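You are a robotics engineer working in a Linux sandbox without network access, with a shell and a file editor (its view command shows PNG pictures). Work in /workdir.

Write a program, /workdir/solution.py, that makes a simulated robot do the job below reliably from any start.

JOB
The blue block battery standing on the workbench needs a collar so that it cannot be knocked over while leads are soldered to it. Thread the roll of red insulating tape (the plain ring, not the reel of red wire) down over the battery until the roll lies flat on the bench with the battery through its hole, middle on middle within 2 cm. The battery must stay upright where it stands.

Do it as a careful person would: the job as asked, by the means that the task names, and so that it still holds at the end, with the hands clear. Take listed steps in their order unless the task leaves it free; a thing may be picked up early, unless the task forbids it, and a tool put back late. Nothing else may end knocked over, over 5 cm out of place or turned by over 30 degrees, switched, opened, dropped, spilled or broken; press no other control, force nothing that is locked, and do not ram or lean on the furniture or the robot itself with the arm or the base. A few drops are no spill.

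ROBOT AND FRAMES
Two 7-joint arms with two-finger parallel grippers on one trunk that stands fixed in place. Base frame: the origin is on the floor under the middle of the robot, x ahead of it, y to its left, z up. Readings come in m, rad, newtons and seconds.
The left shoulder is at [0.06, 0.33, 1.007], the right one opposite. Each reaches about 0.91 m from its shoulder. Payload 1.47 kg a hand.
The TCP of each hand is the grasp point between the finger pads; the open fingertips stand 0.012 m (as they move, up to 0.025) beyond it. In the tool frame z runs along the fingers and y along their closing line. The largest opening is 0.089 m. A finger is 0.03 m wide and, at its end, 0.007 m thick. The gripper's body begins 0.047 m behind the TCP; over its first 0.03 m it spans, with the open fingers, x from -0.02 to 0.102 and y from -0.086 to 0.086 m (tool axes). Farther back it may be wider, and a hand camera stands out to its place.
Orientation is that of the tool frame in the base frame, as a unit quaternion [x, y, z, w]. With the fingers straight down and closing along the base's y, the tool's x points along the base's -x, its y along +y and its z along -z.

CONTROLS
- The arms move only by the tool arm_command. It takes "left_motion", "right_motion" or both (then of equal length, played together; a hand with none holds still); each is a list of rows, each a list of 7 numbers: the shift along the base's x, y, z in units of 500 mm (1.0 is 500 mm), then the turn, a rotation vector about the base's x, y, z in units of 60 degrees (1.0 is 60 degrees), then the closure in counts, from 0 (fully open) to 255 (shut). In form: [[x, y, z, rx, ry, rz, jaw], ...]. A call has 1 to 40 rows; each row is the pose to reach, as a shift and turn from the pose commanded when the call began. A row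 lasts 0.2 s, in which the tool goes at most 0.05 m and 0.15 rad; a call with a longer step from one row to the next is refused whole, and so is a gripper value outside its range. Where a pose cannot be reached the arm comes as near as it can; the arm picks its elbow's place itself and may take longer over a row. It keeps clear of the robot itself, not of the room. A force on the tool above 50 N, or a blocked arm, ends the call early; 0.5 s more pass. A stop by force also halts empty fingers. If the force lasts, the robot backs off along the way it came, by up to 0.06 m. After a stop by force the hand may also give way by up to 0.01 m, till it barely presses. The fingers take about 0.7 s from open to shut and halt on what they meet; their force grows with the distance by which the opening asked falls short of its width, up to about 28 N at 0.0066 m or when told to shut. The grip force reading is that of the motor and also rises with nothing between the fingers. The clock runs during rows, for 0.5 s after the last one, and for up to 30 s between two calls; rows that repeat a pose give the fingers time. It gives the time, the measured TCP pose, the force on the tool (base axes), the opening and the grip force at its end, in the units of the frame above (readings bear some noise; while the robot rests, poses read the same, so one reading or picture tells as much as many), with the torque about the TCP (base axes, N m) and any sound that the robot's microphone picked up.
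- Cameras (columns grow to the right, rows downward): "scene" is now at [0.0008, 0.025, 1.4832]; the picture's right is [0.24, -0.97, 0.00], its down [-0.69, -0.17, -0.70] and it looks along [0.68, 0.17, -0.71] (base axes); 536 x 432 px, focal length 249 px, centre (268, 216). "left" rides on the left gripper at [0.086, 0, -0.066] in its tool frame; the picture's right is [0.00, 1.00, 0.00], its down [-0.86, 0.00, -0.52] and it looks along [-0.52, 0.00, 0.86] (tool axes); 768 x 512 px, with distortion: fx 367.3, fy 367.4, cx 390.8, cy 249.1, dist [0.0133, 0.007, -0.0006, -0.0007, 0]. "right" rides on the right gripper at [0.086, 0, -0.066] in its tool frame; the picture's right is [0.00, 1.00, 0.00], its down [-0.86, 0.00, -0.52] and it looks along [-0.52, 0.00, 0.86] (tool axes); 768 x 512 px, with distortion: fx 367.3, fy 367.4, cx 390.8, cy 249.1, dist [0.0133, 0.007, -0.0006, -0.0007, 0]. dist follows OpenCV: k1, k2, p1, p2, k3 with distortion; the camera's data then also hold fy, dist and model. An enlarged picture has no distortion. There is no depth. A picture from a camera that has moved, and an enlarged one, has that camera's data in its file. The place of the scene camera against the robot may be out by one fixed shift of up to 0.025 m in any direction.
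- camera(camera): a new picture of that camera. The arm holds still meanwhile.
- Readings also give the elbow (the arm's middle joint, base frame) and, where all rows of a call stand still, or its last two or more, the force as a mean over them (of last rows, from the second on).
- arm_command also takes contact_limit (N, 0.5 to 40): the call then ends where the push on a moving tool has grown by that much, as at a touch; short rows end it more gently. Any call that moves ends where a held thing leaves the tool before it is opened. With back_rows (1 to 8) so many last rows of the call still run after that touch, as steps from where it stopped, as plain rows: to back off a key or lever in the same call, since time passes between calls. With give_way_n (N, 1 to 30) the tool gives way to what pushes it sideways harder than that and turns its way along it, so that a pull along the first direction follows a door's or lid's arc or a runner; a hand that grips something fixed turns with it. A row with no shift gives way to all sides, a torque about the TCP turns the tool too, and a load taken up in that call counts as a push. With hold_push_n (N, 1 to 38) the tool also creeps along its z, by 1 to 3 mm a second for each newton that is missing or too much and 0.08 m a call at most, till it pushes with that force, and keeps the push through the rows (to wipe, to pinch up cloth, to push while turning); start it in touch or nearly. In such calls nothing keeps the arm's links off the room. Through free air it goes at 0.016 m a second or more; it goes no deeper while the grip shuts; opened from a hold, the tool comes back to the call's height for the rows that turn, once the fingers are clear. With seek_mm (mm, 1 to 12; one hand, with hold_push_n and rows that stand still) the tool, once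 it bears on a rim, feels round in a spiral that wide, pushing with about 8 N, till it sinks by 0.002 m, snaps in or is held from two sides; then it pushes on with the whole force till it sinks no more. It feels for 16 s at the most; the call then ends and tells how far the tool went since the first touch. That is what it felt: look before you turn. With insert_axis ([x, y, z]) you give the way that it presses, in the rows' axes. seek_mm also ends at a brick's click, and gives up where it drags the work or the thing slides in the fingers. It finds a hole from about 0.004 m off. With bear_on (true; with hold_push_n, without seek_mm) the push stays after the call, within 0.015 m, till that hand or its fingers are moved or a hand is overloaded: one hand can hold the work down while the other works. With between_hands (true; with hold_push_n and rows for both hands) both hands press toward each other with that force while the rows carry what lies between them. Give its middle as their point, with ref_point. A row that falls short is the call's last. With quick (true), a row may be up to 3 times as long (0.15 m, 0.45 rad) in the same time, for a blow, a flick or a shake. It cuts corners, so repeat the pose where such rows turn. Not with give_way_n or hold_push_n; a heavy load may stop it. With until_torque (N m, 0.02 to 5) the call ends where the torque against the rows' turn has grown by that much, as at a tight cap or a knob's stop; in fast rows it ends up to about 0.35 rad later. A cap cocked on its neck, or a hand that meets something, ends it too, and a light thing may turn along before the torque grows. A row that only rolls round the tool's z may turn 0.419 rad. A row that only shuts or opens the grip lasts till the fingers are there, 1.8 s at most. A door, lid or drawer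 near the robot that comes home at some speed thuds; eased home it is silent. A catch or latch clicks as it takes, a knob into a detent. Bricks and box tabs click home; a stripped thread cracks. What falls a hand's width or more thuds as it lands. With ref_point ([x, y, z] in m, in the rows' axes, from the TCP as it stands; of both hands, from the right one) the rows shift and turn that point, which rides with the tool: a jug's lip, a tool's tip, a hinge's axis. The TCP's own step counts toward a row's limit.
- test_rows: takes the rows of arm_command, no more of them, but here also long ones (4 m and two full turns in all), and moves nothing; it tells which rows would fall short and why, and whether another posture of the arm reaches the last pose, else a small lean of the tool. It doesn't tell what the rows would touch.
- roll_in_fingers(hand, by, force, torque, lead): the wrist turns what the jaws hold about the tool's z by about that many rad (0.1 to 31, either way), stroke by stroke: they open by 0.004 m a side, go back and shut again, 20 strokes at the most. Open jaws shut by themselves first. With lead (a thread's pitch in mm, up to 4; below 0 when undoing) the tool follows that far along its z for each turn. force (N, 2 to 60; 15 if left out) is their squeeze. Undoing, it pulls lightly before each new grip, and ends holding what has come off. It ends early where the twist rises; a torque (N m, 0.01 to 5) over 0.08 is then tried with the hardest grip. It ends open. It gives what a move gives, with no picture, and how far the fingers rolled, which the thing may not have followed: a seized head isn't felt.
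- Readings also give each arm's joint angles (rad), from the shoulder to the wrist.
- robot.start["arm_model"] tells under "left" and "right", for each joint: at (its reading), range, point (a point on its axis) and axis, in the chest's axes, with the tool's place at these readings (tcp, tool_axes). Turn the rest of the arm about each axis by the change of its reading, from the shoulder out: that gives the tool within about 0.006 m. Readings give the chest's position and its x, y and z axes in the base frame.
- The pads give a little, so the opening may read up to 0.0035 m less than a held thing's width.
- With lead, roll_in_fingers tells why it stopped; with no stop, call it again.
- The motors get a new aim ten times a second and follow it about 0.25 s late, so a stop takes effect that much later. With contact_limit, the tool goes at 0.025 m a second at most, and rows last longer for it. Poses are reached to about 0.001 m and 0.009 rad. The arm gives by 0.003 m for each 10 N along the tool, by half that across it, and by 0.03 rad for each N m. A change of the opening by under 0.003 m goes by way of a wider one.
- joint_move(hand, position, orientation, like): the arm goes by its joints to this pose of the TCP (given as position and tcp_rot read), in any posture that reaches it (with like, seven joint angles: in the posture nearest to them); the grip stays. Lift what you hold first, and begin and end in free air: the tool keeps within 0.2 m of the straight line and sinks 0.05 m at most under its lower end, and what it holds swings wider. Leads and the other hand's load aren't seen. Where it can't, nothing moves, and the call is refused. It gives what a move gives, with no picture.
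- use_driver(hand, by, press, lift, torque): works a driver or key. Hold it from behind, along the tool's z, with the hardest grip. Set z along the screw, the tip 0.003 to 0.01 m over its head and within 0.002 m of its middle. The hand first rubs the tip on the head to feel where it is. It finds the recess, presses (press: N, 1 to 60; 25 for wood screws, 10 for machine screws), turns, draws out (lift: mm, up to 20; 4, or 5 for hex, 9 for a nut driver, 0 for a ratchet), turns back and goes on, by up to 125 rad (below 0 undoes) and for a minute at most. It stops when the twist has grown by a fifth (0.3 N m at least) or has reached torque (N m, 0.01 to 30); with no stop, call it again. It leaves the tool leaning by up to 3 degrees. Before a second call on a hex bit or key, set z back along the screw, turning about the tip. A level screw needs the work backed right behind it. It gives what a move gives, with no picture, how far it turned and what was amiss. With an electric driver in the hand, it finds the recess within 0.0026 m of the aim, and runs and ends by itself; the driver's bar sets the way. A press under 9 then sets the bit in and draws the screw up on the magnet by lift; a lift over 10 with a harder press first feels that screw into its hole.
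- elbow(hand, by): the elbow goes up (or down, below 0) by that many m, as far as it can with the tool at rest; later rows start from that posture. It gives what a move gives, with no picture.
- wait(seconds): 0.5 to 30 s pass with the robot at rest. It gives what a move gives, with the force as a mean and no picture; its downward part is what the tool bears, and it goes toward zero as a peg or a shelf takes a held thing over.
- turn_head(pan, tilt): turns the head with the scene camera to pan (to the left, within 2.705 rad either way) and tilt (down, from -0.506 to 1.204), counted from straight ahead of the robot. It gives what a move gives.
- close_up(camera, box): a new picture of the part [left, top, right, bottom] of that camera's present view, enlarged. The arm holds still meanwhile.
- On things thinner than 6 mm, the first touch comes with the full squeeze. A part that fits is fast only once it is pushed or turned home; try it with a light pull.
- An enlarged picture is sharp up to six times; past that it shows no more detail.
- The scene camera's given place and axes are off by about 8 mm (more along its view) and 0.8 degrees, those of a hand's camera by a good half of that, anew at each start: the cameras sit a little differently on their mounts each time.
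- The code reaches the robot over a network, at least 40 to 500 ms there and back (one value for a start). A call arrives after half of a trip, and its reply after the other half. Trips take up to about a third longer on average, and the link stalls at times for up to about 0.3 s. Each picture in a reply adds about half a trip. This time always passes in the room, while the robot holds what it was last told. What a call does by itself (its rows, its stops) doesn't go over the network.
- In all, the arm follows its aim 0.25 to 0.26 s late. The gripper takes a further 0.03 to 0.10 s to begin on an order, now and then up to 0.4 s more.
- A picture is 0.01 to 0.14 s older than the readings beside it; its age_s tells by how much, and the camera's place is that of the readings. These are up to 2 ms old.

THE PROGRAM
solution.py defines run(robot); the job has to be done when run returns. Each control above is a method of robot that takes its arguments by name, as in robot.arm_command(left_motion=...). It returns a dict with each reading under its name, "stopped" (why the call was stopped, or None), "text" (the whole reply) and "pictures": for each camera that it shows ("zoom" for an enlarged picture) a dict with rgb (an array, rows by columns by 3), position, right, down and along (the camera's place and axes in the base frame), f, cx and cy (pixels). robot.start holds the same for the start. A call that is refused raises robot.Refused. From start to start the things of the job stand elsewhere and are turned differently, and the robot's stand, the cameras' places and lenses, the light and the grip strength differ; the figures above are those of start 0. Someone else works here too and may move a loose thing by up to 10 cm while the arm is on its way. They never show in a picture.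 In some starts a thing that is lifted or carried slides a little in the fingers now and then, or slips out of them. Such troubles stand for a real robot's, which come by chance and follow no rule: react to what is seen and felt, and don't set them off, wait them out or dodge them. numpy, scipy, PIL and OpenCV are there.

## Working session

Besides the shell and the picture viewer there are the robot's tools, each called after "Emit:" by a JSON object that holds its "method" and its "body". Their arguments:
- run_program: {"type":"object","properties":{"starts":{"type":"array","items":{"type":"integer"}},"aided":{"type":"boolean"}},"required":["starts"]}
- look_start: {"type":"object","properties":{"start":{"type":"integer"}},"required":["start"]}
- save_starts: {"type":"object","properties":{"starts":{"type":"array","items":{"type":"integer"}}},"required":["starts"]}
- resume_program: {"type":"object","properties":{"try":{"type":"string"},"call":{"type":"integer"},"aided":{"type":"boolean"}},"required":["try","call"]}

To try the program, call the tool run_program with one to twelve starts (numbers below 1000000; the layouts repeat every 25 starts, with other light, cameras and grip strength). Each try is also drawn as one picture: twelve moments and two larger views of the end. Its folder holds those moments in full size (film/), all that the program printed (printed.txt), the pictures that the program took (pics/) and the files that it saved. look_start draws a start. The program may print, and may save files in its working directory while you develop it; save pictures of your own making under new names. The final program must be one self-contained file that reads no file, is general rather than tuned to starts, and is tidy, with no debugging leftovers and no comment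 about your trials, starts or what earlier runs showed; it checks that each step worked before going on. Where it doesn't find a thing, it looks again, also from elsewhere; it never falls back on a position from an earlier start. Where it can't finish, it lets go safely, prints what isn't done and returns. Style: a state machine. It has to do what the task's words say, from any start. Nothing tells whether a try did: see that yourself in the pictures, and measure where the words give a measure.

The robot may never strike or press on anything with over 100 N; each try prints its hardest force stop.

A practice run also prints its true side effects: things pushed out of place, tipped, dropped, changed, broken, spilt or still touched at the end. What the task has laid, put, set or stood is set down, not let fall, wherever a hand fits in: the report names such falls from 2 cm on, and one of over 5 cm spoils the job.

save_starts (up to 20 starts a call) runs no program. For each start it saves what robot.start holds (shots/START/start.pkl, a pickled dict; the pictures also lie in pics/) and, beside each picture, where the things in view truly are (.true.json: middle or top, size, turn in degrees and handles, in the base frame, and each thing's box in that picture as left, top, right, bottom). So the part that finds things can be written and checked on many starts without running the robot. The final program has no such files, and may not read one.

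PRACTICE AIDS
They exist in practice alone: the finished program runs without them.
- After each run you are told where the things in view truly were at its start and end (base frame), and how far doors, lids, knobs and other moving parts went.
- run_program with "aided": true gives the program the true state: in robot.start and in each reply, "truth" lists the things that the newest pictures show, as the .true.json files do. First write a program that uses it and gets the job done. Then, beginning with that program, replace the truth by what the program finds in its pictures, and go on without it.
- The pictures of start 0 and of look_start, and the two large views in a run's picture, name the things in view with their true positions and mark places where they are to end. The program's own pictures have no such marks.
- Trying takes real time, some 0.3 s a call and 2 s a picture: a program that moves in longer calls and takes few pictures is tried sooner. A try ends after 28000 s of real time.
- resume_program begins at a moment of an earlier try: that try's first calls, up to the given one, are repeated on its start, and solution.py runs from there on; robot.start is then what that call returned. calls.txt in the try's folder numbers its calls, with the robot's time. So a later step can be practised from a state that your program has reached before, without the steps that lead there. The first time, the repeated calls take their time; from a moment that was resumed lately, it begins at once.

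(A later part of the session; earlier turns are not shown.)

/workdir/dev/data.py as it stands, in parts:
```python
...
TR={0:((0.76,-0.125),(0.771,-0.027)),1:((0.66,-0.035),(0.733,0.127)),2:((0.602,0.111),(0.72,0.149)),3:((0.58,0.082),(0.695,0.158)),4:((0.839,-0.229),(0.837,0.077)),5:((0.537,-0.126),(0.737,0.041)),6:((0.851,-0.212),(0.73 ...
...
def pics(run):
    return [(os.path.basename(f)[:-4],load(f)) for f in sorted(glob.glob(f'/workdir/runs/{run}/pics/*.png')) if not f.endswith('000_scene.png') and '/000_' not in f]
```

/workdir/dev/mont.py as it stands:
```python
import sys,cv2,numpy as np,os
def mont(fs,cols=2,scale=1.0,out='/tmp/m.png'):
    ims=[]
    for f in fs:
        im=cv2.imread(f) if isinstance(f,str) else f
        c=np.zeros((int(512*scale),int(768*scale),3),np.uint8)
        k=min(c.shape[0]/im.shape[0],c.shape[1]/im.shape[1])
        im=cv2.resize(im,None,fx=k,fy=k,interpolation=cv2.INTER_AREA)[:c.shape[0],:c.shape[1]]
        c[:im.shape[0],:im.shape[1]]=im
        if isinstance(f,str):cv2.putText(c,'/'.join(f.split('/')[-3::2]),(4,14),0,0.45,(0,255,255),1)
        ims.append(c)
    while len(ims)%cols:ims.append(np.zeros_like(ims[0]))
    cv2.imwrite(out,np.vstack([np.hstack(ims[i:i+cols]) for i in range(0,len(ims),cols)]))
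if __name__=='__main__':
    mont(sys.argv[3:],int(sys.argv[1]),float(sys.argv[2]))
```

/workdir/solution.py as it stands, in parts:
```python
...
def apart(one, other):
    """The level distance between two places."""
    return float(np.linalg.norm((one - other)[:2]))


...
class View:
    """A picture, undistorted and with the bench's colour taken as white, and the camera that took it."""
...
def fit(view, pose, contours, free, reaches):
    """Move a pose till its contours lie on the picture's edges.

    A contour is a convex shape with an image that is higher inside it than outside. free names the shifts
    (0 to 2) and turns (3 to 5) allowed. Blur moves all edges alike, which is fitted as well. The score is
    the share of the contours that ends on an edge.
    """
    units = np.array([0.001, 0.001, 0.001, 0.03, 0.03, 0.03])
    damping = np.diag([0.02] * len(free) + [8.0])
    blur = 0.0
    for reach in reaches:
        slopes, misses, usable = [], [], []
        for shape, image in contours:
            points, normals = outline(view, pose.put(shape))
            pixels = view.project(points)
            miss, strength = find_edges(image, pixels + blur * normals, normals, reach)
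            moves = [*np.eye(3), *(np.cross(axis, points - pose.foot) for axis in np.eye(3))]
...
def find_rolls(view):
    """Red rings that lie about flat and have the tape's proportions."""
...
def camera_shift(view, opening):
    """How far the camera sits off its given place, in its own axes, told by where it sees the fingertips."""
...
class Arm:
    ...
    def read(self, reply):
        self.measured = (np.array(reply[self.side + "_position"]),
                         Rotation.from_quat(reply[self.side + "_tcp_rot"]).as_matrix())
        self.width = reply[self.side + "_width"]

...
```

```bash
cd /workdir && cat dev/t5.py; cat dev/data.py; cat dev/vis.py | head -150; ls runs/004_start4/pics; cat runs/004_start4/printed.txt | head -40
```

```text
import sys,time;sys.path.insert(0,'/workdir/dev');sys.path.insert(0,'/workdir')
from solution import *;from data import *
np.set_printoptions(precision=1,suppress=True,linewidth=200)
ims=[]
for s in [4,9,7,8,6,11]:
    T,B=[np.r_[x,0.8] for x in TR[s]];sh={};V=[]
    for n,p in pics(f'004_start{s}'):
        v=View(p);h=n[4:]
        if h not in sh:
            t=time.time();sh[h]=camera_shift(v,0.0888);print('   cal',h,sh[h][0]*1000,round(sh[h][1],2),round(time.time()-t,2))
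        v.place+=sh[h][0]@v.axes;V.append(v)
        rs=find_rolls(v);bs=find_batteries(v,0.8)
        if s in(4,9,11):print(s,n,' R:',*[f'{(r.foot-T)*1000} {r.score:.2f}' for r in rs],' B:',*[f'{(b.foot-B)[:2]*1000} {b.score:.2f}' for b in bs])
    t=time.time();c=Clutter(V,0.8);print(time.time()-t)
    Hm=(c.distances==0).sum(0)
    im=cv2.applyColorMap((Hm*19).astype(np.uint8),cv2.COLORMAP_JET)[::-1,::-1]
    ims.append(cv2.resize(im[20:300,100:460],None,fx=1.7,fy=1.7,interpolation=cv2.INTER_NEAREST))
cv2.imwrite('/tmp/m.png',np.vstack([np.hstack(ims[:3]),np.hstack(ims[3:])]))
import pickle,glob,numpy as np,json,cv2,re,os
TR={0:((0.76,-0.125),(0.771,-0.027)),1:((0.66,-0.035),(0.733,0.127)),2:((0.602,0.111),(0.72,0.149)),3:((0.58,0.082),(0.695,0.158)),4:((0.839,-0.229),(0.837,0.077)),5:((0.537,-0.126),(0.737,0.041)),6:((0.851,-0.212),(0.735,0.08)),7:((0.824,-0.026),(0.675,0.06)),8:((0.636,-0.01),(0.73,0.233)),9:((0.811,0.048),(0.727,0.026)),10:((0.749,-0.051),(0.755,0.085)),11:((0.65,0),(0.61,0.135)),12:((0.801,-0.273),(0.689,0.13))}
def load(f):
    d=json.load(open(f[:-4]+'.json'));d['rgb']=cv2.imread(f)[...,::-1].copy()
    for k in ['position','right','down','along']:d[k]=np.array(d[k])
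    return d
def pics(run):
    return [(os.path.basename(f)[:-4],load(f)) for f in sorted(glob.glob(f'/workdir/runs/{run}/pics/*.png')) if not f.endswith('000_scene.png') and '/000_' not in f]
import cv2
import numpy as np
from scipy import ndimage
from scipy.optimize import least_squares
from scipy.spatial.transform import Rotation

UP = np.array([0.0, 0.0, 1.0])
ROLL_RADIUS, CORE_RADIUS, HOLE_RADIUS, ROLL_HEIGHT = 0.031, 0.0204, 0.01725, 0.019
BATTERY_LENGTH, BATTERY_WIDTH, BATTERY_CORNER = 0.0265, 0.0175, 0.0028
BATTERY_BODY, BATTERY_HEIGHT = 0.045, 0.0485


def turn(vector):
    return Rotation.from_rotvec(vector).as_matrix()


def circle(radius, z, count=72):
    angle = np.linspace(0, 2 * np.pi, count, endpoint=False)
    return np.c_[radius * np.cos(angle), radius * np.sin(angle), np.full(count, z)]


def battery_points():
    corners = [np.array([a * (BATTERY_LENGTH / 2 - BATTERY_CORNER), b * (BATTERY_WIDTH / 2 - BATTERY_CORNER), 0])
               for a in (-1, 1) for b in (-1, 1)]
    return np.vstack([corner + circle(BATTERY_CORNER, z, 16) for corner in corners for z in (0, BATTERY_BODY)])


ROLL_SHAPE = np.vstack([circle(ROLL_RADIUS, 0), circle(ROLL_RADIUS, ROLL_HEIGHT)])
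CORE_SHAPE = circle(CORE_RADIUS, ROLL_HEIGHT)
MOUTH_SHAPE = circle(HOLE_RADIUS, 0)
BATTERY_SHAPE = battery_points()


class View:
    def __init__(self, picture, shift=(0, 0, 0)):
        self.focal = np.array([picture["f"], picture.get("fy", picture["f"])])
        self.centre = np.array([picture["cx"], picture["cy"]])
        self.axes = np.array([picture["right"], picture["down"], picture["along"]])
        self.place = np.array(picture["position"]) + np.array(shift) @ self.axes
        rgb = np.ascontiguousarray(picture["rgb"], np.float32)
        self.size = rgb.shape[1::-1]
        if "dist" in picture:
            matrix = np.array([[self.focal[0], 0, self.centre[0]], [0, self.focal[1], self.centre[1]], [0, 0, 1]])
            maps = cv2.initUndistortRectifyMap(matrix, np.array(picture["dist"]), None, matrix, self.size, cv2.CV_32FC1)
            rgb = cv2.remap(rgb, *maps, cv2.INTER_LINEAR, borderMode=cv2.BORDER_REPLICATE)
        some = rgb[::4, ::4].reshape(-1, 3)
        pale = some[(some.min(1) > 0.78 * some.max(1)) & (some.min(1) > 50)]
        white = np.median(pale, 0) if len(pale) > 100 else np.full(3, 180.0)
        rgb = cv2.GaussianBlur(rgb / white.astype(np.float32), (0, 0), 0.7)
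        r, g, b = cv2.split(rgb)
        self.grey, self.redness, self.blueness = (r + g + b) / 3, r - (g + b) / 2, b - (r + g) / 2
        self.red = (r > 1.6 * g) & (r - g > 0.08) & (g - b < 0.25 * (r - g))
        self.blue = (b > 1.3 * g) & (b > 1.4 * r) & (b - g > 0.05)
        high, low = rgb.max(2), rgb.min(2)
        self.bare = (low > 0.83 * high) & (self.grey > 0.5)

    def project(self, points):
        local = (points - self.place) @ self.axes.T
        return self.centre + self.focal * local[..., :2] / np.maximum(local[..., 2:], 1e-3)

    def ray(self, pixel):
        return np.append((np.asarray(pixel) - self.centre) / self.focal, 1) @ self.axes

    def on_level(self, pixel, z):
        ray = self.ray(pixel)
        return self.place + ray * (z - self.place[2]) / ray[2]


class Pose:
    def __init__(self, foot, axes=np.eye(3)):
        self.foot, self.axes = np.array(foot, float), axes
        self.score = 0.0

    def put(self, shape):
        return self.foot + shape @ self.axes.T


def outline(view, points, count=96):
    pixels = view.project(points)
    hull = cv2.convexHull(pixels.astype(np.float32), returnPoints=False)[:, 0]
    hull = np.append(hull, hull[0])
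    sides = np.diff(pixels[hull], axis=0)
    length = np.maximum(np.linalg.norm(sides, axis=1), 1e-9)
    along = np.append(0, np.cumsum(length))
    at = (np.arange(count) + 0.5) / count * along[-1]
    side = np.searchsorted(along, at) - 1
    normals = np.c_[sides[side, 1], -sides[side, 0]] / length[side, None]
    return np.column_stack([np.interp(at, along, points[hull, k]) for k in range(3)]), normals


def find_edges(image, pixels, normals, reach):
    steps = np.arange(-reach - 1, reach + 1.01, 0.5)
    grid = (pixels[:, None] + steps[None, :, None] * normals[:, None]).astype(np.float32)
    profile = cv2.remap(image, grid[..., 0], grid[..., 1], cv2.INTER_LINEAR, borderMode=cv2.BORDER_REPLICATE)
    fall = ndimage.gaussian_filter1d(-profile, 1.5, axis=1, order=1, mode="nearest") * 2
    best = np.argmax(fall[:, 1:-1], axis=1) + 1
    before, peak, after = (fall[np.arange(len(best)), best + k] for k in (-1, 0, 1))
    refine = (after - before) / np.maximum(2 * (2 * peak - before - after), 1e-9)
    return steps[best] + 0.5 * np.clip(refine, -1, 1), np.where(peak >= np.maximum(before, after), peak, 0)


def fit(view, pose, contours, free, reaches):
    pose = Pose(pose.foot, pose.axes)
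    scale = np.array([1, 1, 1, 30, 30, 30])[free] * 1e-3
    for reach in reaches:
        rows, misses, strong = [], [], []
        for shape, image in contours:
            points, normals = outline(view, pose.put(shape))
            pixels = view.project(points)
            miss, strength = find_edges(image, pixels, normals, reach)
            moves = [np.broadcast_to(axis, points.shape) for axis in np.eye(3)]
            moves += [np.cross(axis, points - pose.foot) for axis in np.eye(3)]
            rows.append(np.column_stack([((view.project(points + moves[k] * s * 0.01) - pixels) * normals).sum(1) * 100
                                         for k, s in zip(free, scale)]))
            misses.append(miss)
            strong.append(strength > max(0.008, 0.15 * np.percentile(strength, 80)))
        rows, misses, strong = np.vstack(rows), np.concatenate(misses), np.concatenate(strong)
        step = np.zeros(len(free))
        for _ in range(4):
            weight = strong / (1 + ((misses - rows @ step) / max(0.5, 0.3 * reach)) ** 2)
            step = np.linalg.solve(rows.T @ (rows * weight[:, None]) + 0.02 * np.eye(len(free)), rows.T @ (misses * weight))
        change = np.zeros(6)
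        change[free] = step * scale
        pose.foot, pose.axes = pose.foot + change[:3], turn(change[3:]) @ pose.axes
        pose.score = float(np.mean(strong & (np.abs(misses - rows @ step) < 1.0)))
    return pose


def blobs(mask, smallest):
    joined = cv2.morphologyEx(mask.astype(np.uint8), cv2.MORPH_CLOSE, np.ones((3, 3), np.uint8))
    contours = cv2.findContours(joined, cv2.RETR_EXTERNAL, cv2.CHAIN_APPROX_SIMPLE)[0]
    hulls = [cv2.convexHull(contour) for contour in contours]
    return [hull for hull in hulls if cv2.contourArea(hull) >= smallest]


def middle(hull):
    moments = cv2.moments(hull)
    return np.array([moments["m10"], moments["m01"]]) / moments["m00"]


def silhouette(view, points):
    return cv2.convexHull(view.project(points).astype(np.float32))


def overlap(one, other):
    one, other = one.astype(np.float32), other.astype(np.float32)
    shared = cv2.intersectConvexConvex(one, other)[0]
    return shared / (cv2.contourArea(one) + cv2.contourArea(other) - shared)


000_left.json
000_left.png
000_right.json
000_right.png
000_scene.json
000_scene.png
004_left.json
004_left.png
005_right.json
005_right.png
007_right.json
007_right.png
010_right.json
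010_right.png
012_right.json
012_right.png
014_right.json
014_right.png
020_left.json
020_left.png
022_left.json
022_left.png
024_left.json
024_left.png
027_left.json
027_left.png
jm t 3.0 dp [ 0.1 -0.3 -0.1] dr [-0.0047  0.0013 -0.0021] q [0.356, -0.545, -0.044, 2.644, 0.583, 0.037, -0.616] F [0.3, 0.3, 0.2] w 0.0888 0.1 None []
jm t 6.2 dp [0.5 0.3 0.2] dr [0.0051 0.0041 0.0003] q [0.353, -0.545, -0.044, 2.642, 0.576, 0.038, -0.609] F [0.2, -0.6, -0.3] w 0.0888 0.0 None []
go t 10.2 dp [ 0.4 -0.7 -0.8] dr [0.0002 0.0017 0.0012] q [0.623, 0.497, -0.408, 1.857, 0.787, 0.065, -0.56] F [-1.0, -0.3, -0.1] w 0.0888 0.1 None []
go t 12.6 dp [-0.6 -0.9  0.4] dr [ 0.0003 -0.0002  0.0011] q [0.365, 0.464, -0.241, 1.848, 0.866, 0.084, -0.775] F [-0.2, -0.7, -0.1] w 0.0888 0.1 None []
go t 14.8 dp [-0.1  1.3 -0.3] dr [0.0012 0.0018 0.0038] q [0.476, 0.649, -0.367, 1.604, 0.75, 0.178, -0.553] F [0.1, 0.0, 0.6] w 0.0888 0.1 None []
go t 16.8 dp [-0.   1.2 -1.2] dr [0.0012 0.0018 0.0038] q [0.41, 0.812, -0.312, 1.443, 0.761, 0.169, -0.552] F [-0.3, -0.1, 0.9] w 0.0888 0.1 None []
go t 19.2 dp [-1.3 -0.2 -2. ] dr [ 0.0021 -0.      0.0019] q [0.674, 0.354, -0.541, 1.904, 0.66, 0.175, -0.503] F [0.7, -1.7, 0.3] w 0.0888 0.0 None []
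jm t 21.3 dp [ 0.  -0.2 -0.3] dr [-0.0027 -0.0018 -0.0045] q [0.351, -0.545, -0.04, 2.651, 0.546, 0.026, -0.583] F [0.6, -0.9, -0.2] w 0.0888 0.0 None []
go t 24.5 dp [-0.8  0.7  0.4] dr [-0.0014  0.0024 -0.0011] q [0.74, 0.609, -0.504, 1.676, 1.061, 0.229, -0.85] F [-1.1, -0.4, 0.0] w 0.0888 0.0 None []
go t 26.6 dp [-1.9 -1.5 -0.1] dr [-0.0014  0.0024 -0.0011] q [0.911, 0.634, -0.574, 1.691, 0.962, 0.187, -0.639] F [0.4, -0.4, 0.2] w 0.0888 0.1 None []
go t 28.7 dp [-0.  -0.6 -0.7] dr [-0.0014  0.0024 -0.0011] q [0.768, 0.815, -0.581, 1.403, 0.962, 0.33, -0.618] F [1.0, 0.0, 0.3] w 0.0888 0.0 None []
go t 30.6 dp [ 0.  -1.3 -0.8] dr [-0.0014  0.0024 -0.0011] q [0.688, 0.983, -0.539, 1.213, 0.96, 0.337, -0.578] F [0.1, -0.5, 0.2] w 0.0888 0.1 None []
go t 33.1 dp [1.8 0.6 1.4] dr [-0.0024  0.0007  0.0009] q [0.956, 0.52, -0.712, 1.719, 0.876, 0.305, -0.614] F [0.6, -0.7, 0.8] w 0.0888 0.1 None []
jm t 35.3 dp [-0.4 -0.5  0.4] dr [ 0.0002  0.0032 -0.0018] q [0.349, -0.546, -0.04, 2.646, 0.569, 0.04, -0.607] F [-1.1, 0.4, -0.3] w 0.0888 0.0 None []
```

```bash
cd /workdir && cat > dev/t6.py <<'EOF'
import sys,time;sys.path.insert(0,'/workdir/dev');sys.path.insert(0,'/workdir')
import numpy as np
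from data import *
np.set_printoptions(precision=1,suppress=True,linewidth=200)
src=open('/workdir/solution.py').read()
for damp in ['8.0','1e9']:
    S={}
    import types
    m=types.ModuleType('m');sys.modules['m']=m
    exec(src.replace('+ [8.0])','+ ['+damp+'])'),m.__dict__)
    print('DAMP',damp)
    for s in [4,9,7,8,6,11]:
        T,B=[np.r_[x,0.8] for x in TR[s]];sh={};out={}
        for n,p in pics(f'004_start{s}'):
            v=m.View(p);h=n[4:]
            if h not in sh:
                sh[h]=m.camera_shift(v,0.0888);out[h]=[]
            v.place+=sh[h][0]@v.axes
            rs=[r for r in m.find_rolls(v) if m.apart(r.foot,T)<0.04]
            if rs: out[h].append(f'{np.linalg.norm(v.place-T)*100:.0f}:{(rs[0].foot-T)[2]*1000:.1f}')
        for h in out:print(s,h,sh[h][0]*1000,round(sh[h][1],2),*out[h])
EOF
python3 dev/t6.py
```

```text
DAMP 8.0
4 left [ 1.5 -7.8  1.9] 0.42 69:-21.2 39:-6.8
4 right [ 3.1 -0.2 14.2] 0.48 51:-13.7 25:-4.9 25:-3.7 23:-2.2 19:-1.5
9 left [ 4.7 -4.4 -4. ] 0.56 54:-16.4 26:-5.0 27:-5.9 25:-2.9 21:-2.5 29:-6.3 30:-6.6 27:-5.5 23:-3.8
9 right [ 1.9 -3.4  8.6] 0.46 57:-15.0
7 left [-2.7  0.8 -2. ] 0.42 57:-12.7 36:-4.8 35:-5.3 32:-5.4 27:-4.5
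7 right [ 4.8 -5.   4.1] 0.54 55:-1.5 26:-2.3 26:-2.2 25:-0.9 20:-1.4
8 left [-0.7  0.8 -6.7] 0.54 49:-7.5 34:-5.4
8 right [-4.2  5.8  0.5] 0.55 48:-7.1 26:-2.8 26:-3.3 25:-1.7 21:-1.7
6 left [-2.9  1.   0.9] 0.52 69:-13.0 41:-5.9
6 right [1.8 1.7 7.7] 0.44 52:-5.9 25:-2.3 26:-2.9 24:-1.3 20:-1.1
11 left [-5.3 -1.2 -3.2] 0.58 49:-11.8 26:-5.5 26:-7.0 25:-3.0 21:-2.4 34:-6.2 31:-6.8 30:-5.2 25:-4.3
11 right [-2.6 -0.6 -1. ] 0.54 49:-11.5
DAMP 1e9
4 left [ 1.7 -7.6  1.4] 0.4 69:-16.4 39:-3.9
4 right [ 3.2 -0.5 13.2] 0.36 51:-10.8 25:-2.0 25:-0.8 24:-0.4 19:0.0
9 left [ 4.8 -4.5 -4.9] 0.37 54:-8.7 26:-1.3 27:-1.4 25:-0.5 21:-0.5 29:-1.8 30:-1.8 27:-1.3 23:-0.7
9 right [ 2.1 -3.3  7.8] 0.38 57:-7.8
7 left [-2.7  0.8 -2. ] 0.42 57:-10.4 36:-2.8 35:-2.9 32:-2.8 27:-2.4
7 right [ 4.9 -5.5  3. ] 0.47 55:-4.4 26:0.1 26:0.0 25:0.5 21:-0.1
8 left [-0.7  0.7 -7.7] 0.45 49:-9.3 34:-3.1
8 right [-4.1  5.6 -0.7] 0.44 48:-6.4 26:0.3 26:-0.8 25:0.1 21:-0.0
6 left [-2.9  0.9 -0.1] 0.38 69:-13.7 41:-4.5
6 right [1.8 1.6 7. ] 0.36 53:-7.0 25:-0.6 26:-1.5 24:-0.4 20:-0.2
11 left [-5.4 -1.3 -4.2] 0.44 49:-9.1 27:-2.3 27:-2.7 25:-1.1 21:-0.5 34:-3.2 31:-3.5 30:-2.5 25:-1.7
11 right [-2.6 -1.  -2.1] 0.47 49:-5.5
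```

```bash
cd /workdir && python3 - <<'EOF'
s=open('solution.py').read()
s=s.replace('''def fit(view, pose, contours, free, reaches):
    """Move a pose till its contours lie on the picture's edges.

    A contour is a convex shape with an image that is higher inside it than outside. free names the shifts
    (0 to 2) and turns (3 to 5) allowed. Blur moves all edges alike, which is fitted as well. The score is
    the share of the contours that ends on an edge.
    """''','''def fit(view, pose, contours, free, reaches):
    """Move a pose till its contours lie on the picture's edges.

    A contour is a convex shape with an image that is higher inside it than outside. free names the shifts
    (0 to 2) and turns (3 to 5) allowed. Blur moves all edges alike; where the height is known, that is fitted
    as well. The score is the share of the contours that ends on an edge.
    """''')
s=s.replace("damping = np.diag([0.02] * len(free) + [8.0])","damping = np.diag([0.02] * len(free) + [1e6 if 2 in free else 8.0])")
open('solution.py','w').write(s)
EOF
python3 -c "import solution"
```

```text
(no output)
```

Emit:
{"method": "run_program", "body": {"starts": [1]}}

```text
start 1: the program ran to its end; ended at 80 s after 64 calls; force stops 0; side effects: none; picture: runs/005_start1/film.png
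truly, at the start (base frame, m): insulating tape middle [0.66, -0.035, 0.809], turned -35.0 degrees; white workbench top top [1.16, -0.156, 0.8], turned -45.0 degrees; block battery middle [0.733, 0.127, 0.824], turned 0.0 degrees; black spare board middle [0.559, 0.212, 0.804], turned -71.0 degrees; stub aerial middle [0.717, 0.269, 0.804], turned 59.0 degrees; usb extender middle [0.728, 0.306, 0.804], turned 28.0 degrees
truly, at the end (base frame, m): insulating tape middle [0.733, 0.128, 0.809], turned -15.0 degrees; white workbench top top [1.16, -0.156, 0.8], turned -45.0 degrees; block battery middle [0.733, 0.127, 0.824], turned 0.0 degrees; black spare board middle [0.559, 0.212, 0.804], turned -71.0 degrees; stub aerial middle [0.717, 0.269, 0.804], turned 59.0 degrees; usb extender middle [0.728, 0.306, 0.804], turned 28.0 degrees; touch lead micro plug middle [0.674, 0.464, 0.807], turned 32.0 degrees; touch display middle [0.608, 0.526, 0.808], turned 32.0 degrees; large video plug middle [0.696, 0.465, 0.806], turned 32.0 degrees; touch lead middle [0.68, 0.519, 0.805]
truly, parts that move: soldering station switch turns from -10 (shut) to 10 (open) degrees: -10 at the start, -10 to -10 on the way, -10 at the end; heat dial turns from -125 (shut) to 125 (open) degrees: -125 at the start, -125 to -125 on the way, -125 at the end
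survey
inspect_battery
inspect_roll
plan
  pick: left hand, heading -31, tilt 45 degrees, 61 mm of room
  thread: left hand, heading -17, tilt 45 degrees, 44 mm of room
approach
  trouble: the roll is no longer where it lay
recover
survey
inspect_battery
inspect_roll
plan
  pick: left hand, heading -37, tilt 45 degrees, 22 mm of room
  thread: left hand, heading -17, tilt 45 degrees, 51 mm of room
approach
grip
carry
align
  0.4 mm off
thread
release
  middles 0.4 mm apart, the roll 0.2 mm over the bench
finish
Done: the roll of tape lies flat on the bench round the upright battery.
```

View /workdir/runs/005_start1/film.png

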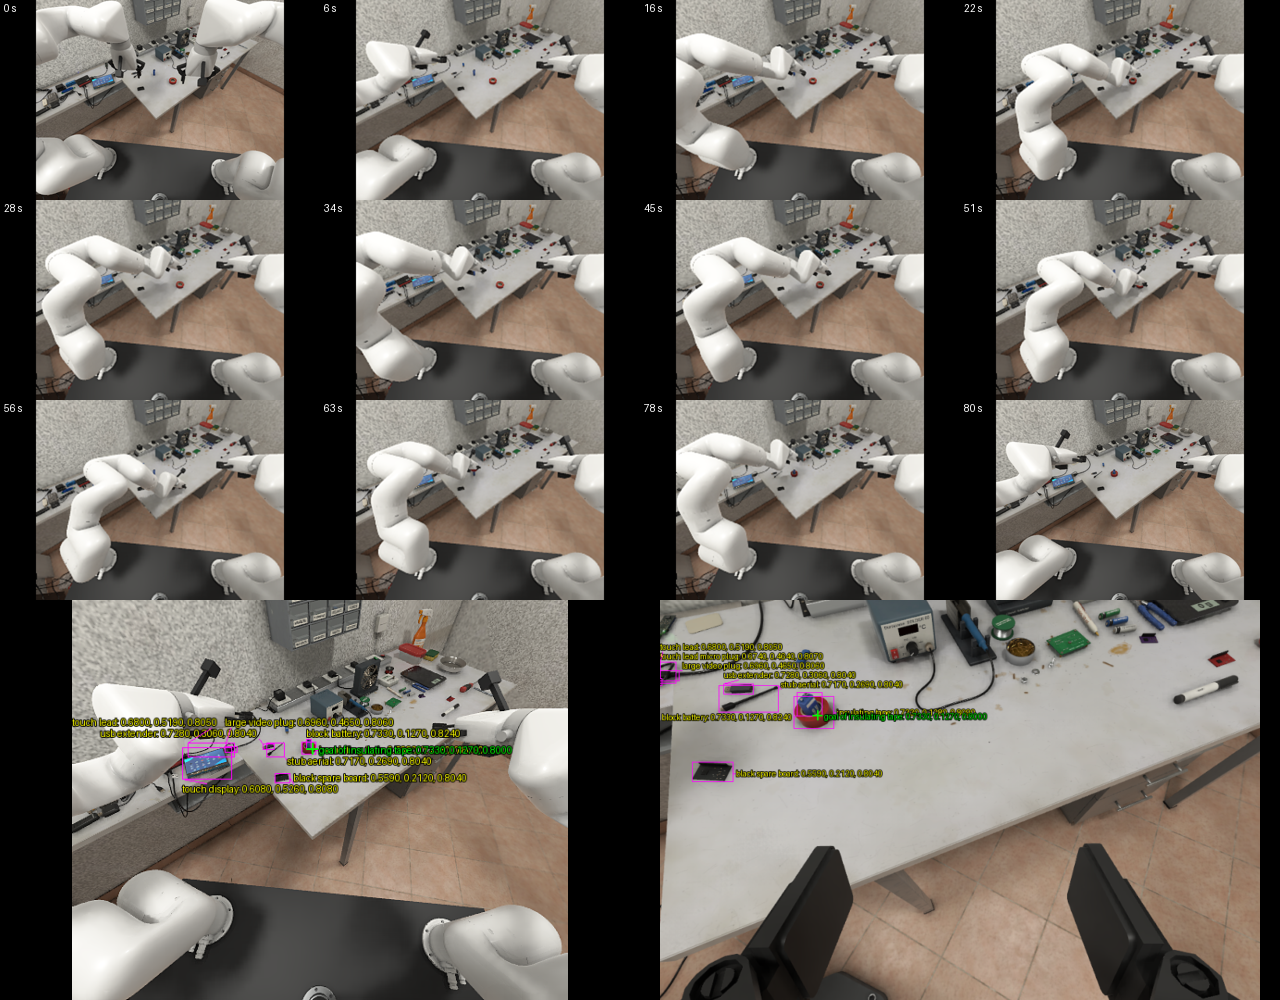

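```bash
cd /workdir && cat runs/005_start1/calls.txt | cut -c1-200; ls runs/005_start1/pics | grep png | tr '\n' ' '
```

```text
1 3.0 s joint_move
2 5.7 s joint_move
3 5.9 s camera
4 6.3 s camera
5 8.7 s joint_move
6 8.8 s camera
7 10.7 s joint_move
8 10.8 s camera
9 12.2 s joint_move
10 12.3 s camera
11 13.9 s joint_move
12 14.1 s camera
13 15.8 s joint_move
14 16.0 s camera
15 17.4 s joint_move
16 17.6 s camera
17 19.1 s joint_move
18 20.7 s arm_command
19 22.4 s arm_command
20 22.5 s camera
21 25.2 s arm_command
22 25.4 s camera
23 27.6 s arm_command
24 29.2 s arm_command
25 31.3 s joint_move
26 31.4 s camera
27 31.7 s camera
28 34.0 s joint_move
29 34.1 s camera
30 36.0 s joint_move
31 36.1 s camera
32 37.6 s joint_move
33 37.7 s camera
34 39.5 s joint_move
35 39.6 s camera
36 41.4 s joint_move
37 41.6 s camera
38 42.9 s joint_move
39 43.1 s camera
40 44.6 s joint_move
41 46.3 s arm_command
42 48.0 s arm_command
43 48.1 s camera
44 50.9 s arm_command
45 51.0 s camera
46 54.0 s arm_command
47 54.1 s camera
48 56.1 s arm_command
49 57.5 s arm_command
50 57.7 s camera
51 60.6 s arm_command
52 60.8 s camera
53 63.2 s arm_command
54 63.3 s camera
55 64.9 s arm_command
56 65.0 s camera
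57 68.0 s arm_command
58 68.2 s camera
59 71.9 s arm_command
60 73.7 s arm_command
61 75.8 s arm_command
62 76.0 s camera
63 77.7 s arm_command
64 79.8 s joint_move
000_left.png 000_right.png 000_scene.png 004_left.png 005_right.png 007_left.png 009_left.png 012_left.png 014_left.png 017_left.png 019_left.png 024_left.png 026_left.png 031_left.png 032_right.png 035_left.png 037_left.png 039_left.png 042_left.png 044_left.png 046_left.png 051_left.png 054_left.png 056_left.png 060_left.png 062_left.png 065_left.png 067_left.png 069_left.png 074_left.png 
```

```bash
cd /workdir && P=runs/005_start1/pics; python3 dev/mont.py 3 0.6 $P/019_left.png $P/024_left.png $P/026_left.png $P/046_left.png $P/051_left.png $P/054_left.png $P/056_left.png $P/060_left.png $P/062_left.png $P/067_left.png $P/069_left.png $P/074_left.png
```

```text
(no output)
```

View /tmp/m.png

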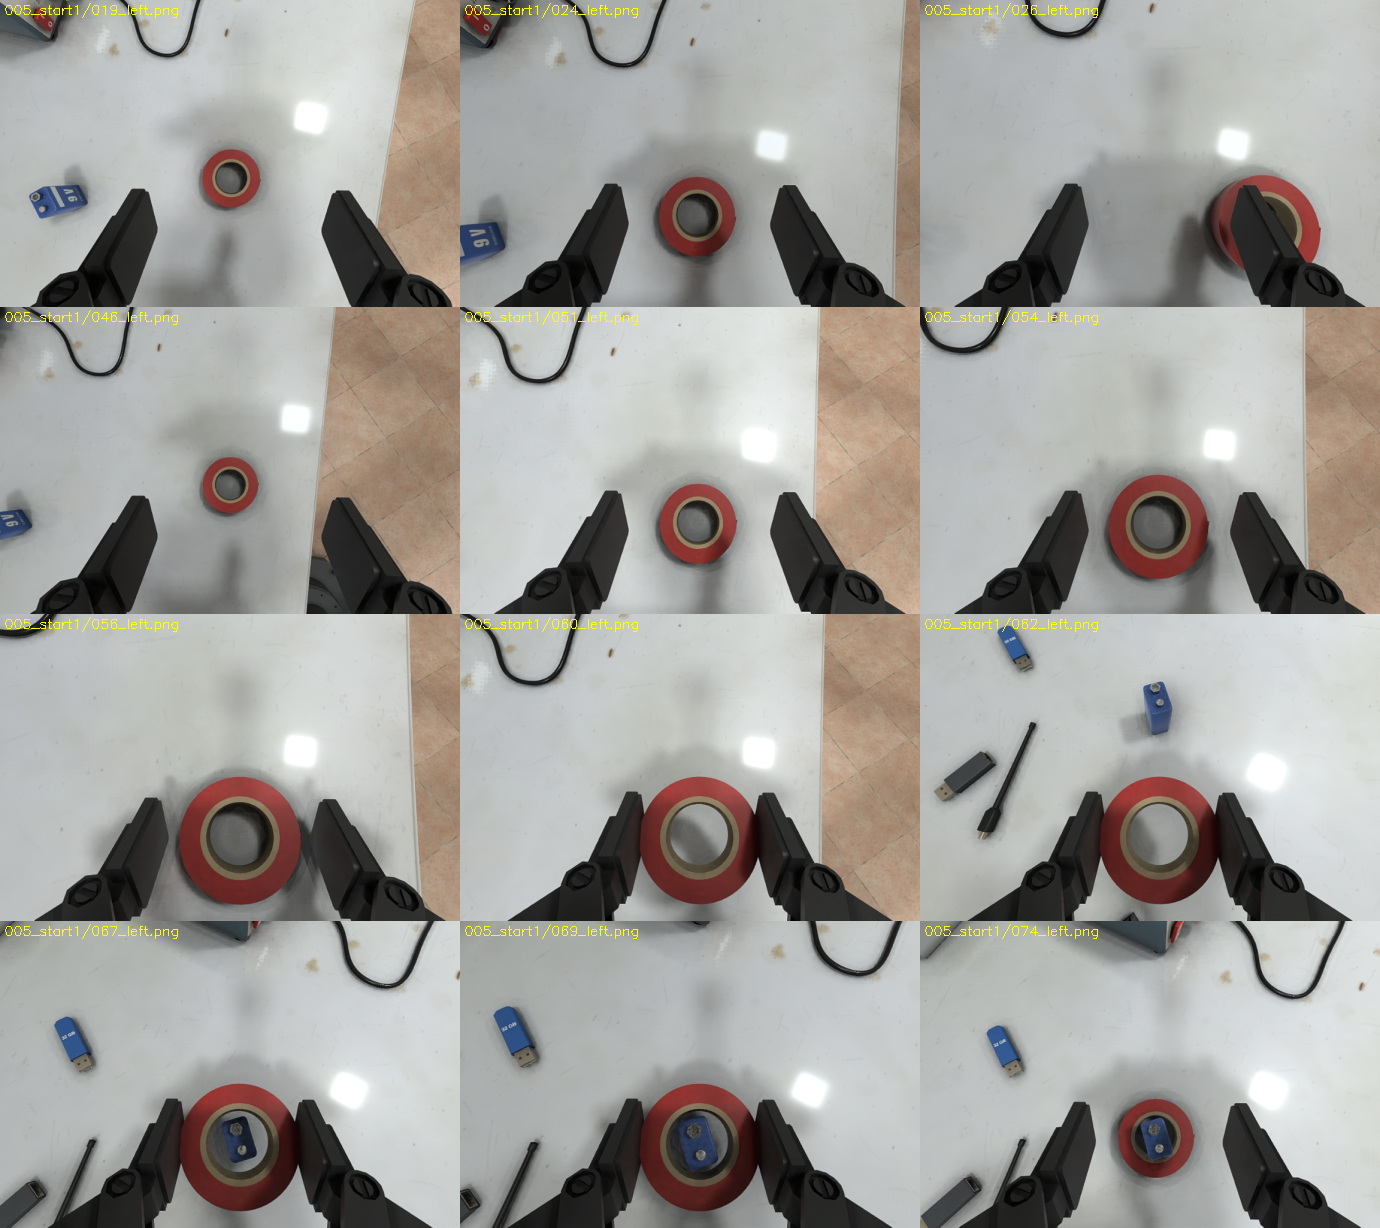

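Emit:
{"method": "run_program", "body": {"starts": [0,2,3,4,5,6]}}

```text
start 0: the program ran to its end; ended at 55 s after 41 calls; force stops 0; side effects: none; picture: runs/006_start0/film.png
truly, at the start (base frame, m): insulating tape middle [0.76, -0.125, 0.809], turned 166.0 degrees; white workbench top top [1.16, -0.155, 0.8], turned -45.0 degrees; block battery middle [0.771, -0.027, 0.824], turned 0.0 degrees; black spare board middle [0.559, 0.212, 0.804], turned -71.0 degrees
truly, at the end (base frame, m): insulating tape middle [0.771, -0.028, 0.809], turned 173.0 degrees; white workbench top top [1.16, -0.155, 0.8], turned -45.0 degrees; block battery middle [0.771, -0.027, 0.824], turned 0.0 degrees; black spare board middle [0.559, 0.212, 0.804], turned -71.0 degrees; stub aerial middle [0.717, 0.269, 0.804], turned 59.0 degrees; usb extender middle [0.728, 0.306, 0.804], turned 28.0 degrees; touch lead micro plug middle [0.674, 0.464, 0.807], turned 32.0 degrees; touch display middle [0.608, 0.526, 0.808], turned 32.0 degrees; large video plug middle [0.695, 0.466, 0.806], turned 32.0 degrees; touch lead middle [0.68, 0.519, 0.805]
truly, parts that move: heat dial turns from -125 (shut) to 125 (open) degrees: -125 at the start, -125 to -125 on the way, -125 at the end; soldering station switch turns from -10 (shut) to 10 (open) degrees: -10 at the start, -10 to -10 on the way, -10 at the end
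survey
inspect_battery
inspect_roll
plan
  pick: right hand, heading 16, tilt 45 degrees, 35 mm of room
  thread: right hand, heading 23, tilt 45 degrees, 36 mm of room
approach
grip
carry
align
  0.8 mm off
thread
release
  middles 0.6 mm apart, the roll 0.2 mm over the bench
finish
Done: the roll of tape lies flat on the bench round the upright battery.

start 2: the program ran to its end; ended at 58 s after 43 calls; force stops 0; side effects: none; picture: runs/006_start2/film.png
truly, at the start (base frame, m): insulating tape middle [0.602, 0.111, 0.809], turned -91.0 degrees; white workbench top top [1.089, -0.155, 0.8], turned -45.0 degrees; block battery middle [0.72, 0.149, 0.824], turned 0.0 degrees; touch display middle [0.537, 0.526, 0.808], turned 32.0 degrees; black spare board middle [0.488, 0.212, 0.804], turned -71.0 degrees; touch lead micro plug middle [0.603, 0.464, 0.807], turned 32.0 degrees; large video plug middle [0.625, 0.465, 0.806], turned 32.0 degrees; stub aerial middle [0.647, 0.269, 0.804], turned 59.0 degrees; touch lead middle [0.609, 0.519, 0.805]; usb extender middle [0.657, 0.306, 0.804], turned 28.0 degrees; cable label middle [0.451, 0.63, 0.807], turned 26.0 degrees; usb card reader middle [0.546, 0.636, 0.819], turned 47.0 degrees; drive lead middle [0.624, 0.581, 0.803]; touch lead usb plug middle [0.547, 0.635, 0.81], turned 47.0 degrees; small video plug middle [0.474, 0.658, 0.811], turned -43.0 degrees; drive lead usb plug middle [0.56, 0.647, 0.81], turned 47.0 degrees
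truly, at the end (base frame, m): insulating tape middle [0.72, 0.149, 0.809], turned -94.0 degrees; white workbench top top [1.089, -0.155, 0.8], turned -45.0 degrees; block battery middle [0.72, 0.149, 0.824], turned 0.0 degrees; black spare board middle [0.488, 0.212, 0.804], turned -71.0 degrees; stub aerial middle [0.647, 0.269, 0.804], turned 59.0 degrees; usb extender middle [0.657, 0.306, 0.804], turned 28.0 degrees; touch display middle [0.537, 0.526, 0.808], turned 32.0 degrees; touch lead middle [0.609, 0.519, 0.805]; blue memory stick middle [0.78, 0.245, 0.804], turned 105.0 degrees; video lead middle [0.645, 0.49, 0.747]
truly, parts that move: soldering station switch turns from -10 (shut) to 10 (open) degrees: -10 at the start, -10 to -10 on the way, -10 at the end; heat dial turns from -125 (shut) to 125 (open) degrees: -125 at the start, -125 to -125 on the way, -125 at the end
survey
inspect_battery
inspect_roll
plan
  pick: right hand, heading 39, tilt 45 degrees, 58 mm of room
  thread: right hand, heading 36, tilt 45 degrees, 51 mm of room
approach
grip
carry
align
  0.2 mm off
thread
release
  middles 0.6 mm apart, the roll 0.3 mm over the bench
finish
Done: the roll of tape lies flat on the bench round the upright battery.

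start 3: the program ran to its end; ended at 57 s after 41 calls; force stops 0; side effects: none; picture: runs/006_start3/film.png
truly, at the start (base frame, m): insulating tape middle [0.58, 0.082, 0.809], turned -161.0 degrees; white workbench top top [1.124, -0.12, 0.8], turned -45.0 degrees; block battery middle [0.695, 0.158, 0.824], turned 0.0 degrees; black spare board middle [0.523, 0.248, 0.804], turned -71.0 degrees; stub aerial middle [0.682, 0.304, 0.804], turned 59.0 degrees; usb extender middle [0.692, 0.342, 0.804], turned 28.0 degrees; touch lead micro plug middle [0.639, 0.499, 0.807], turned 32.0 degrees; large video plug middle [0.66, 0.501, 0.806], turned 32.0 degrees; touch display middle [0.572, 0.562, 0.808], turned 32.0 degrees; touch lead middle [0.644, 0.555, 0.805]; video lead middle [0.68, 0.525, 0.747]; drive lead middle [0.659, 0.617, 0.803]; usb card reader middle [0.581, 0.671, 0.819], turned 47.0 degrees; cable label middle [0.487, 0.665, 0.807], turned 26.0 degrees; blue memory stick middle [0.815, 0.28, 0.804], turned 105.0 degrees; touch lead usb plug middle [0.582, 0.671, 0.81], turned 47.0 degrees
truly, at the end (base frame, m): insulating tape middle [0.695, 0.158, 0.809], turned -161.0 degrees; white workbench top top [1.124, -0.12, 0.8], turned -45.0 degrees; block battery middle [0.695, 0.158, 0.824], turned 0.0 degrees; black spare board middle [0.523, 0.248, 0.804], turned -71.0 degrees; stub aerial middle [0.682, 0.304, 0.804], turned 59.0 degrees; usb extender middle [0.692, 0.342, 0.804], turned 28.0 degrees; touch lead micro plug middle [0.639, 0.499, 0.807], turned 32.0 degrees; large video plug middle [0.66, 0.501, 0.806], turned 32.0 degrees; touch display middle [0.572, 0.562, 0.808], turned 32.0 degrees;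 touch lead middle [0.644, 0.555, 0.805]; blue memory stick middle [0.815, 0.28, 0.804], turned 105.0 degrees
truly, parts that move: soldering station switch turns from -10 (shut) to 10 (open) degrees: -10 at the start, -10 to -10 on the way, -10 at the end; heat dial turns from -125 (shut) to 125 (open) degrees: -125 at the start, -125 to -125 on the way, -125 at the end
survey
inspect_battery
inspect_roll
plan
  pick: right hand, heading 38, tilt 45 degrees, 49 mm of room
  thread: right hand, heading 38, tilt 45 degrees, 91 mm of room
approach
grip
carry
align
  0.4 mm off
thread
release
  middles 0.3 mm apart, the roll 1.0 mm over the bench
finish
Done: the roll of tape lies flat on the bench round the upright battery.

start 4: the program ran to its end; ended at 67 s after 42 calls; force stops 0; side effects: none; picture: runs/006_start4/film.png
truly, at the start (base frame, m): insulating tape middle [0.839, -0.229, 0.809], turned -137.0 degrees; white workbench top top [1.124, -0.12, 0.8], turned -45.0 degrees; block battery middle [0.837, 0.077, 0.824], turned 0.0 degrees; black spare board middle [0.523, 0.248, 0.804], turned -71.0 degrees
truly, at the end (base frame, m): insulating tape middle [0.838, 0.077, 0.809], turned -116.0 degrees; white workbench top top [1.124, -0.12, 0.8], turned -45.0 degrees; block battery middle [0.837, 0.077, 0.824], turned 0.0 degrees; black spare board middle [0.523, 0.248, 0.804], turned -71.0 degrees; stub aerial middle [0.682, 0.304, 0.804], turned 59.0 degrees; usb extender middle [0.692, 0.342, 0.804], turned 28.0 degrees; large video plug middle [0.66, 0.501, 0.806], turned 32.0 degrees; touch display middle [0.572, 0.562, 0.808], turned 32.0 degrees; touch lead middle [0.644, 0.555, 0.805]; blue memory stick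 middle [0.815, 0.28, 0.804], turned 105.0 degrees
truly, parts that move: soldering station switch turns from -10 (shut) to 10 (open) degrees: -10 at the start, -10 to -10 on the way, -10 at the end; heat dial turns from -125 (shut) to 125 (open) degrees: -125 at the start, -125 to -125 on the way, -125 at the end; bottom left small parts cabinet drawer slides from 0 (shut) to 125 (open) mm: 0 at the start, 0 to 0 on the way, 0 at the end
survey
inspect_battery
inspect_roll
plan
  pick: right hand, heading 7, tilt 50 degrees, 54 mm of room
  thread: right hand, heading 28, tilt 50 degrees, 22 mm of room
approach
grip
carry
align
  0.4 mm off
thread
release
  middles 0.4 mm apart, the roll 0.0 mm over the bench
finish
Done: the roll of tape lies flat on the bench round the upright battery.

start 5: the program ran to its end; ended at 63 s after 41 calls; force stops 0; side effects: none; picture: runs/006_start5/film.png
truly, at the start (base frame, m): insulating tape middle [0.537, -0.126, 0.809], turned -68.0 degrees; white workbench top top [1.089, -0.155, 0.8], turned -45.0 degrees; block battery middle [0.737, 0.041, 0.824], turned 0.0 degrees; black spare board middle [0.488, 0.212, 0.804], turned -71.0 degrees; stub aerial middle [0.647, 0.269, 0.804], turned 59.0 degrees; usb extender middle [0.657, 0.306, 0.804], turned 28.0 degrees; blue memory stick middle [0.78, 0.245, 0.804], turned 105.0 degrees; touch lead micro plug middle [0.603, 0.464, 0.807], turned 32.0 degrees; soldering station switch middle [0.846, 0.051, 0.827], turned to -10.0 degrees (shut -10.0, open 10.0); large video plug middle [0.625, 0.465, 0.806], turned 32.0 degrees
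truly, at the end (base frame, m): insulating tape middle [0.737, 0.041, 0.809], turned 23.0 degrees; white workbench top top [1.089, -0.155, 0.8], turned -45.0 degrees; block battery middle [0.737, 0.041, 0.824], turned 0.0 degrees; black spare board middle [0.488, 0.212, 0.804], turned -71.0 degrees; stub aerial middle [0.647, 0.269, 0.804], turned 59.0 degrees; usb extender middle [0.657, 0.306, 0.804], turned 28.0 degrees; large video plug middle [0.625, 0.465, 0.806], turned 32.0 degrees; touch display middle [0.537, 0.526, 0.808], turned 32.0 degrees; blue memory stick middle [0.78, 0.245, 0.804], turned 105.0 degrees
truly, parts that move: soldering station switch turns from -10 (shut) to 10 (open) degrees: -10 at the start, -10 to -10 on the way, -10 at the end; heat dial turns from -125 (shut) to 125 (open) degrees: -125 at the start, -125 to -125 on the way, -125 at the end
survey
inspect_battery
inspect_roll
plan
  pick: left hand, heading -114, tilt 40 degrees, 12 mm of room
  thread: left hand, heading -23, tilt 40 degrees, 46 mm of room
approach
grip
carry
align
  0.4 mm off
thread
release
  middles 0.5 mm apart, the roll 0.1 mm over the bench
finish
Done: the roll of tape lies flat on the bench round the upright battery.

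start 6: the program ran to its end; ended at 85 s after 66 calls; force stops 0; side effects: none; picture: runs/006_start6/film.png
truly, at the start (base frame, m): insulating tape middle [0.851, -0.212, 0.809], turned 77.0 degrees; white workbench top top [1.195, -0.12, 0.8], turned -45.0 degrees; block battery middle [0.735, 0.08, 0.824], turned 0.0 degrees; black spare board middle [0.594, 0.248, 0.804], turned -71.0 degrees
truly, at the end (base frame, m): insulating tape middle [0.735, 0.08, 0.809], turned 101.0 degrees; white workbench top top [1.195, -0.12, 0.8], turned -45.0 degrees; block battery middle [0.735, 0.08, 0.824], turned 0.0 degrees; black spare board middle [0.594, 0.248, 0.804], turned -71.0 degrees; stub aerial middle [0.753, 0.304, 0.804], turned 59.0 degrees; usb extender middle [0.763, 0.342, 0.804], turned 28.0 degrees; touch lead micro plug middle [0.709, 0.499, 0.807], turned 32.0 degrees; touch display middle [0.643, 0.562, 0.808], turned 32.0 degrees; large video plug middle [0.731, 0.501, 0.806], turned 32.0 degrees
truly, parts that move: soldering station switch turns from -10 (shut) to 10 (open) degrees: -10 at the start, -10 to -10 on the way, -10 at the end; heat dial turns from -125 (shut) to 125 (open) degrees: -125 at the start, -125 to -125 on the way, -125 at the end
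survey
inspect_battery
inspect_roll
plan
  pick: right hand, heading -32, tilt 45 degrees, 2 mm of room
  thread: right hand, heading 31, tilt 45 degrees, 100 mm of room
approach
  trouble: the roll is no longer where it lay
recover
survey
inspect_battery
inspect_roll
plan
  pick: right hand, heading 8, tilt 45 degrees, 0 mm of room
  thread: right hand, heading 31, tilt 45 degrees, 100 mm of room
approach
grip
carry
align
  0.7 mm off
thread
release
  middles 0.6 mm apart, the roll 0.3 mm over the bench
finish
Done: the roll of tape lies flat on the bench round the upright battery.
```

```bash
cd /workdir && ls runs/006_start6/pics | grep png | tr '\n' ' '; echo; ls runs/006_start5/pics | grep png | tr '\n' ' '; P=runs/006_start6/pics; F=($(ls $P/*.png)); G=($(ls runs/006_start5/pics/*.png)); python3 dev/mont.py 4 0.45 ${F[@]:8:5} ${F[@]:18:7} ${G[@]:8:8}
```

```text
000_left.png 000_right.png 000_scene.png 004_left.png 005_right.png 007_right.png 009_right.png 012_right.png 014_right.png 016_right.png 019_right.png 024_right.png 026_right.png 031_left.png 032_right.png 035_right.png 037_right.png 039_right.png 042_right.png 044_right.png 046_right.png 051_right.png 054_right.png 056_right.png 060_right.png 063_right.png 065_right.png 067_right.png 070_right.png 072_right.png 077_right.png 
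000_left.png 000_right.png 000_scene.png 004_left.png 005_right.png 007_left.png 009_left.png 012_left.png 014_left.png 017_left.png 019_left.png 024_left.png 027_left.png 029_left.png 033_left.png 036_left.png 038_left.png 040_left.png 043_left.png 048_left.png 
```

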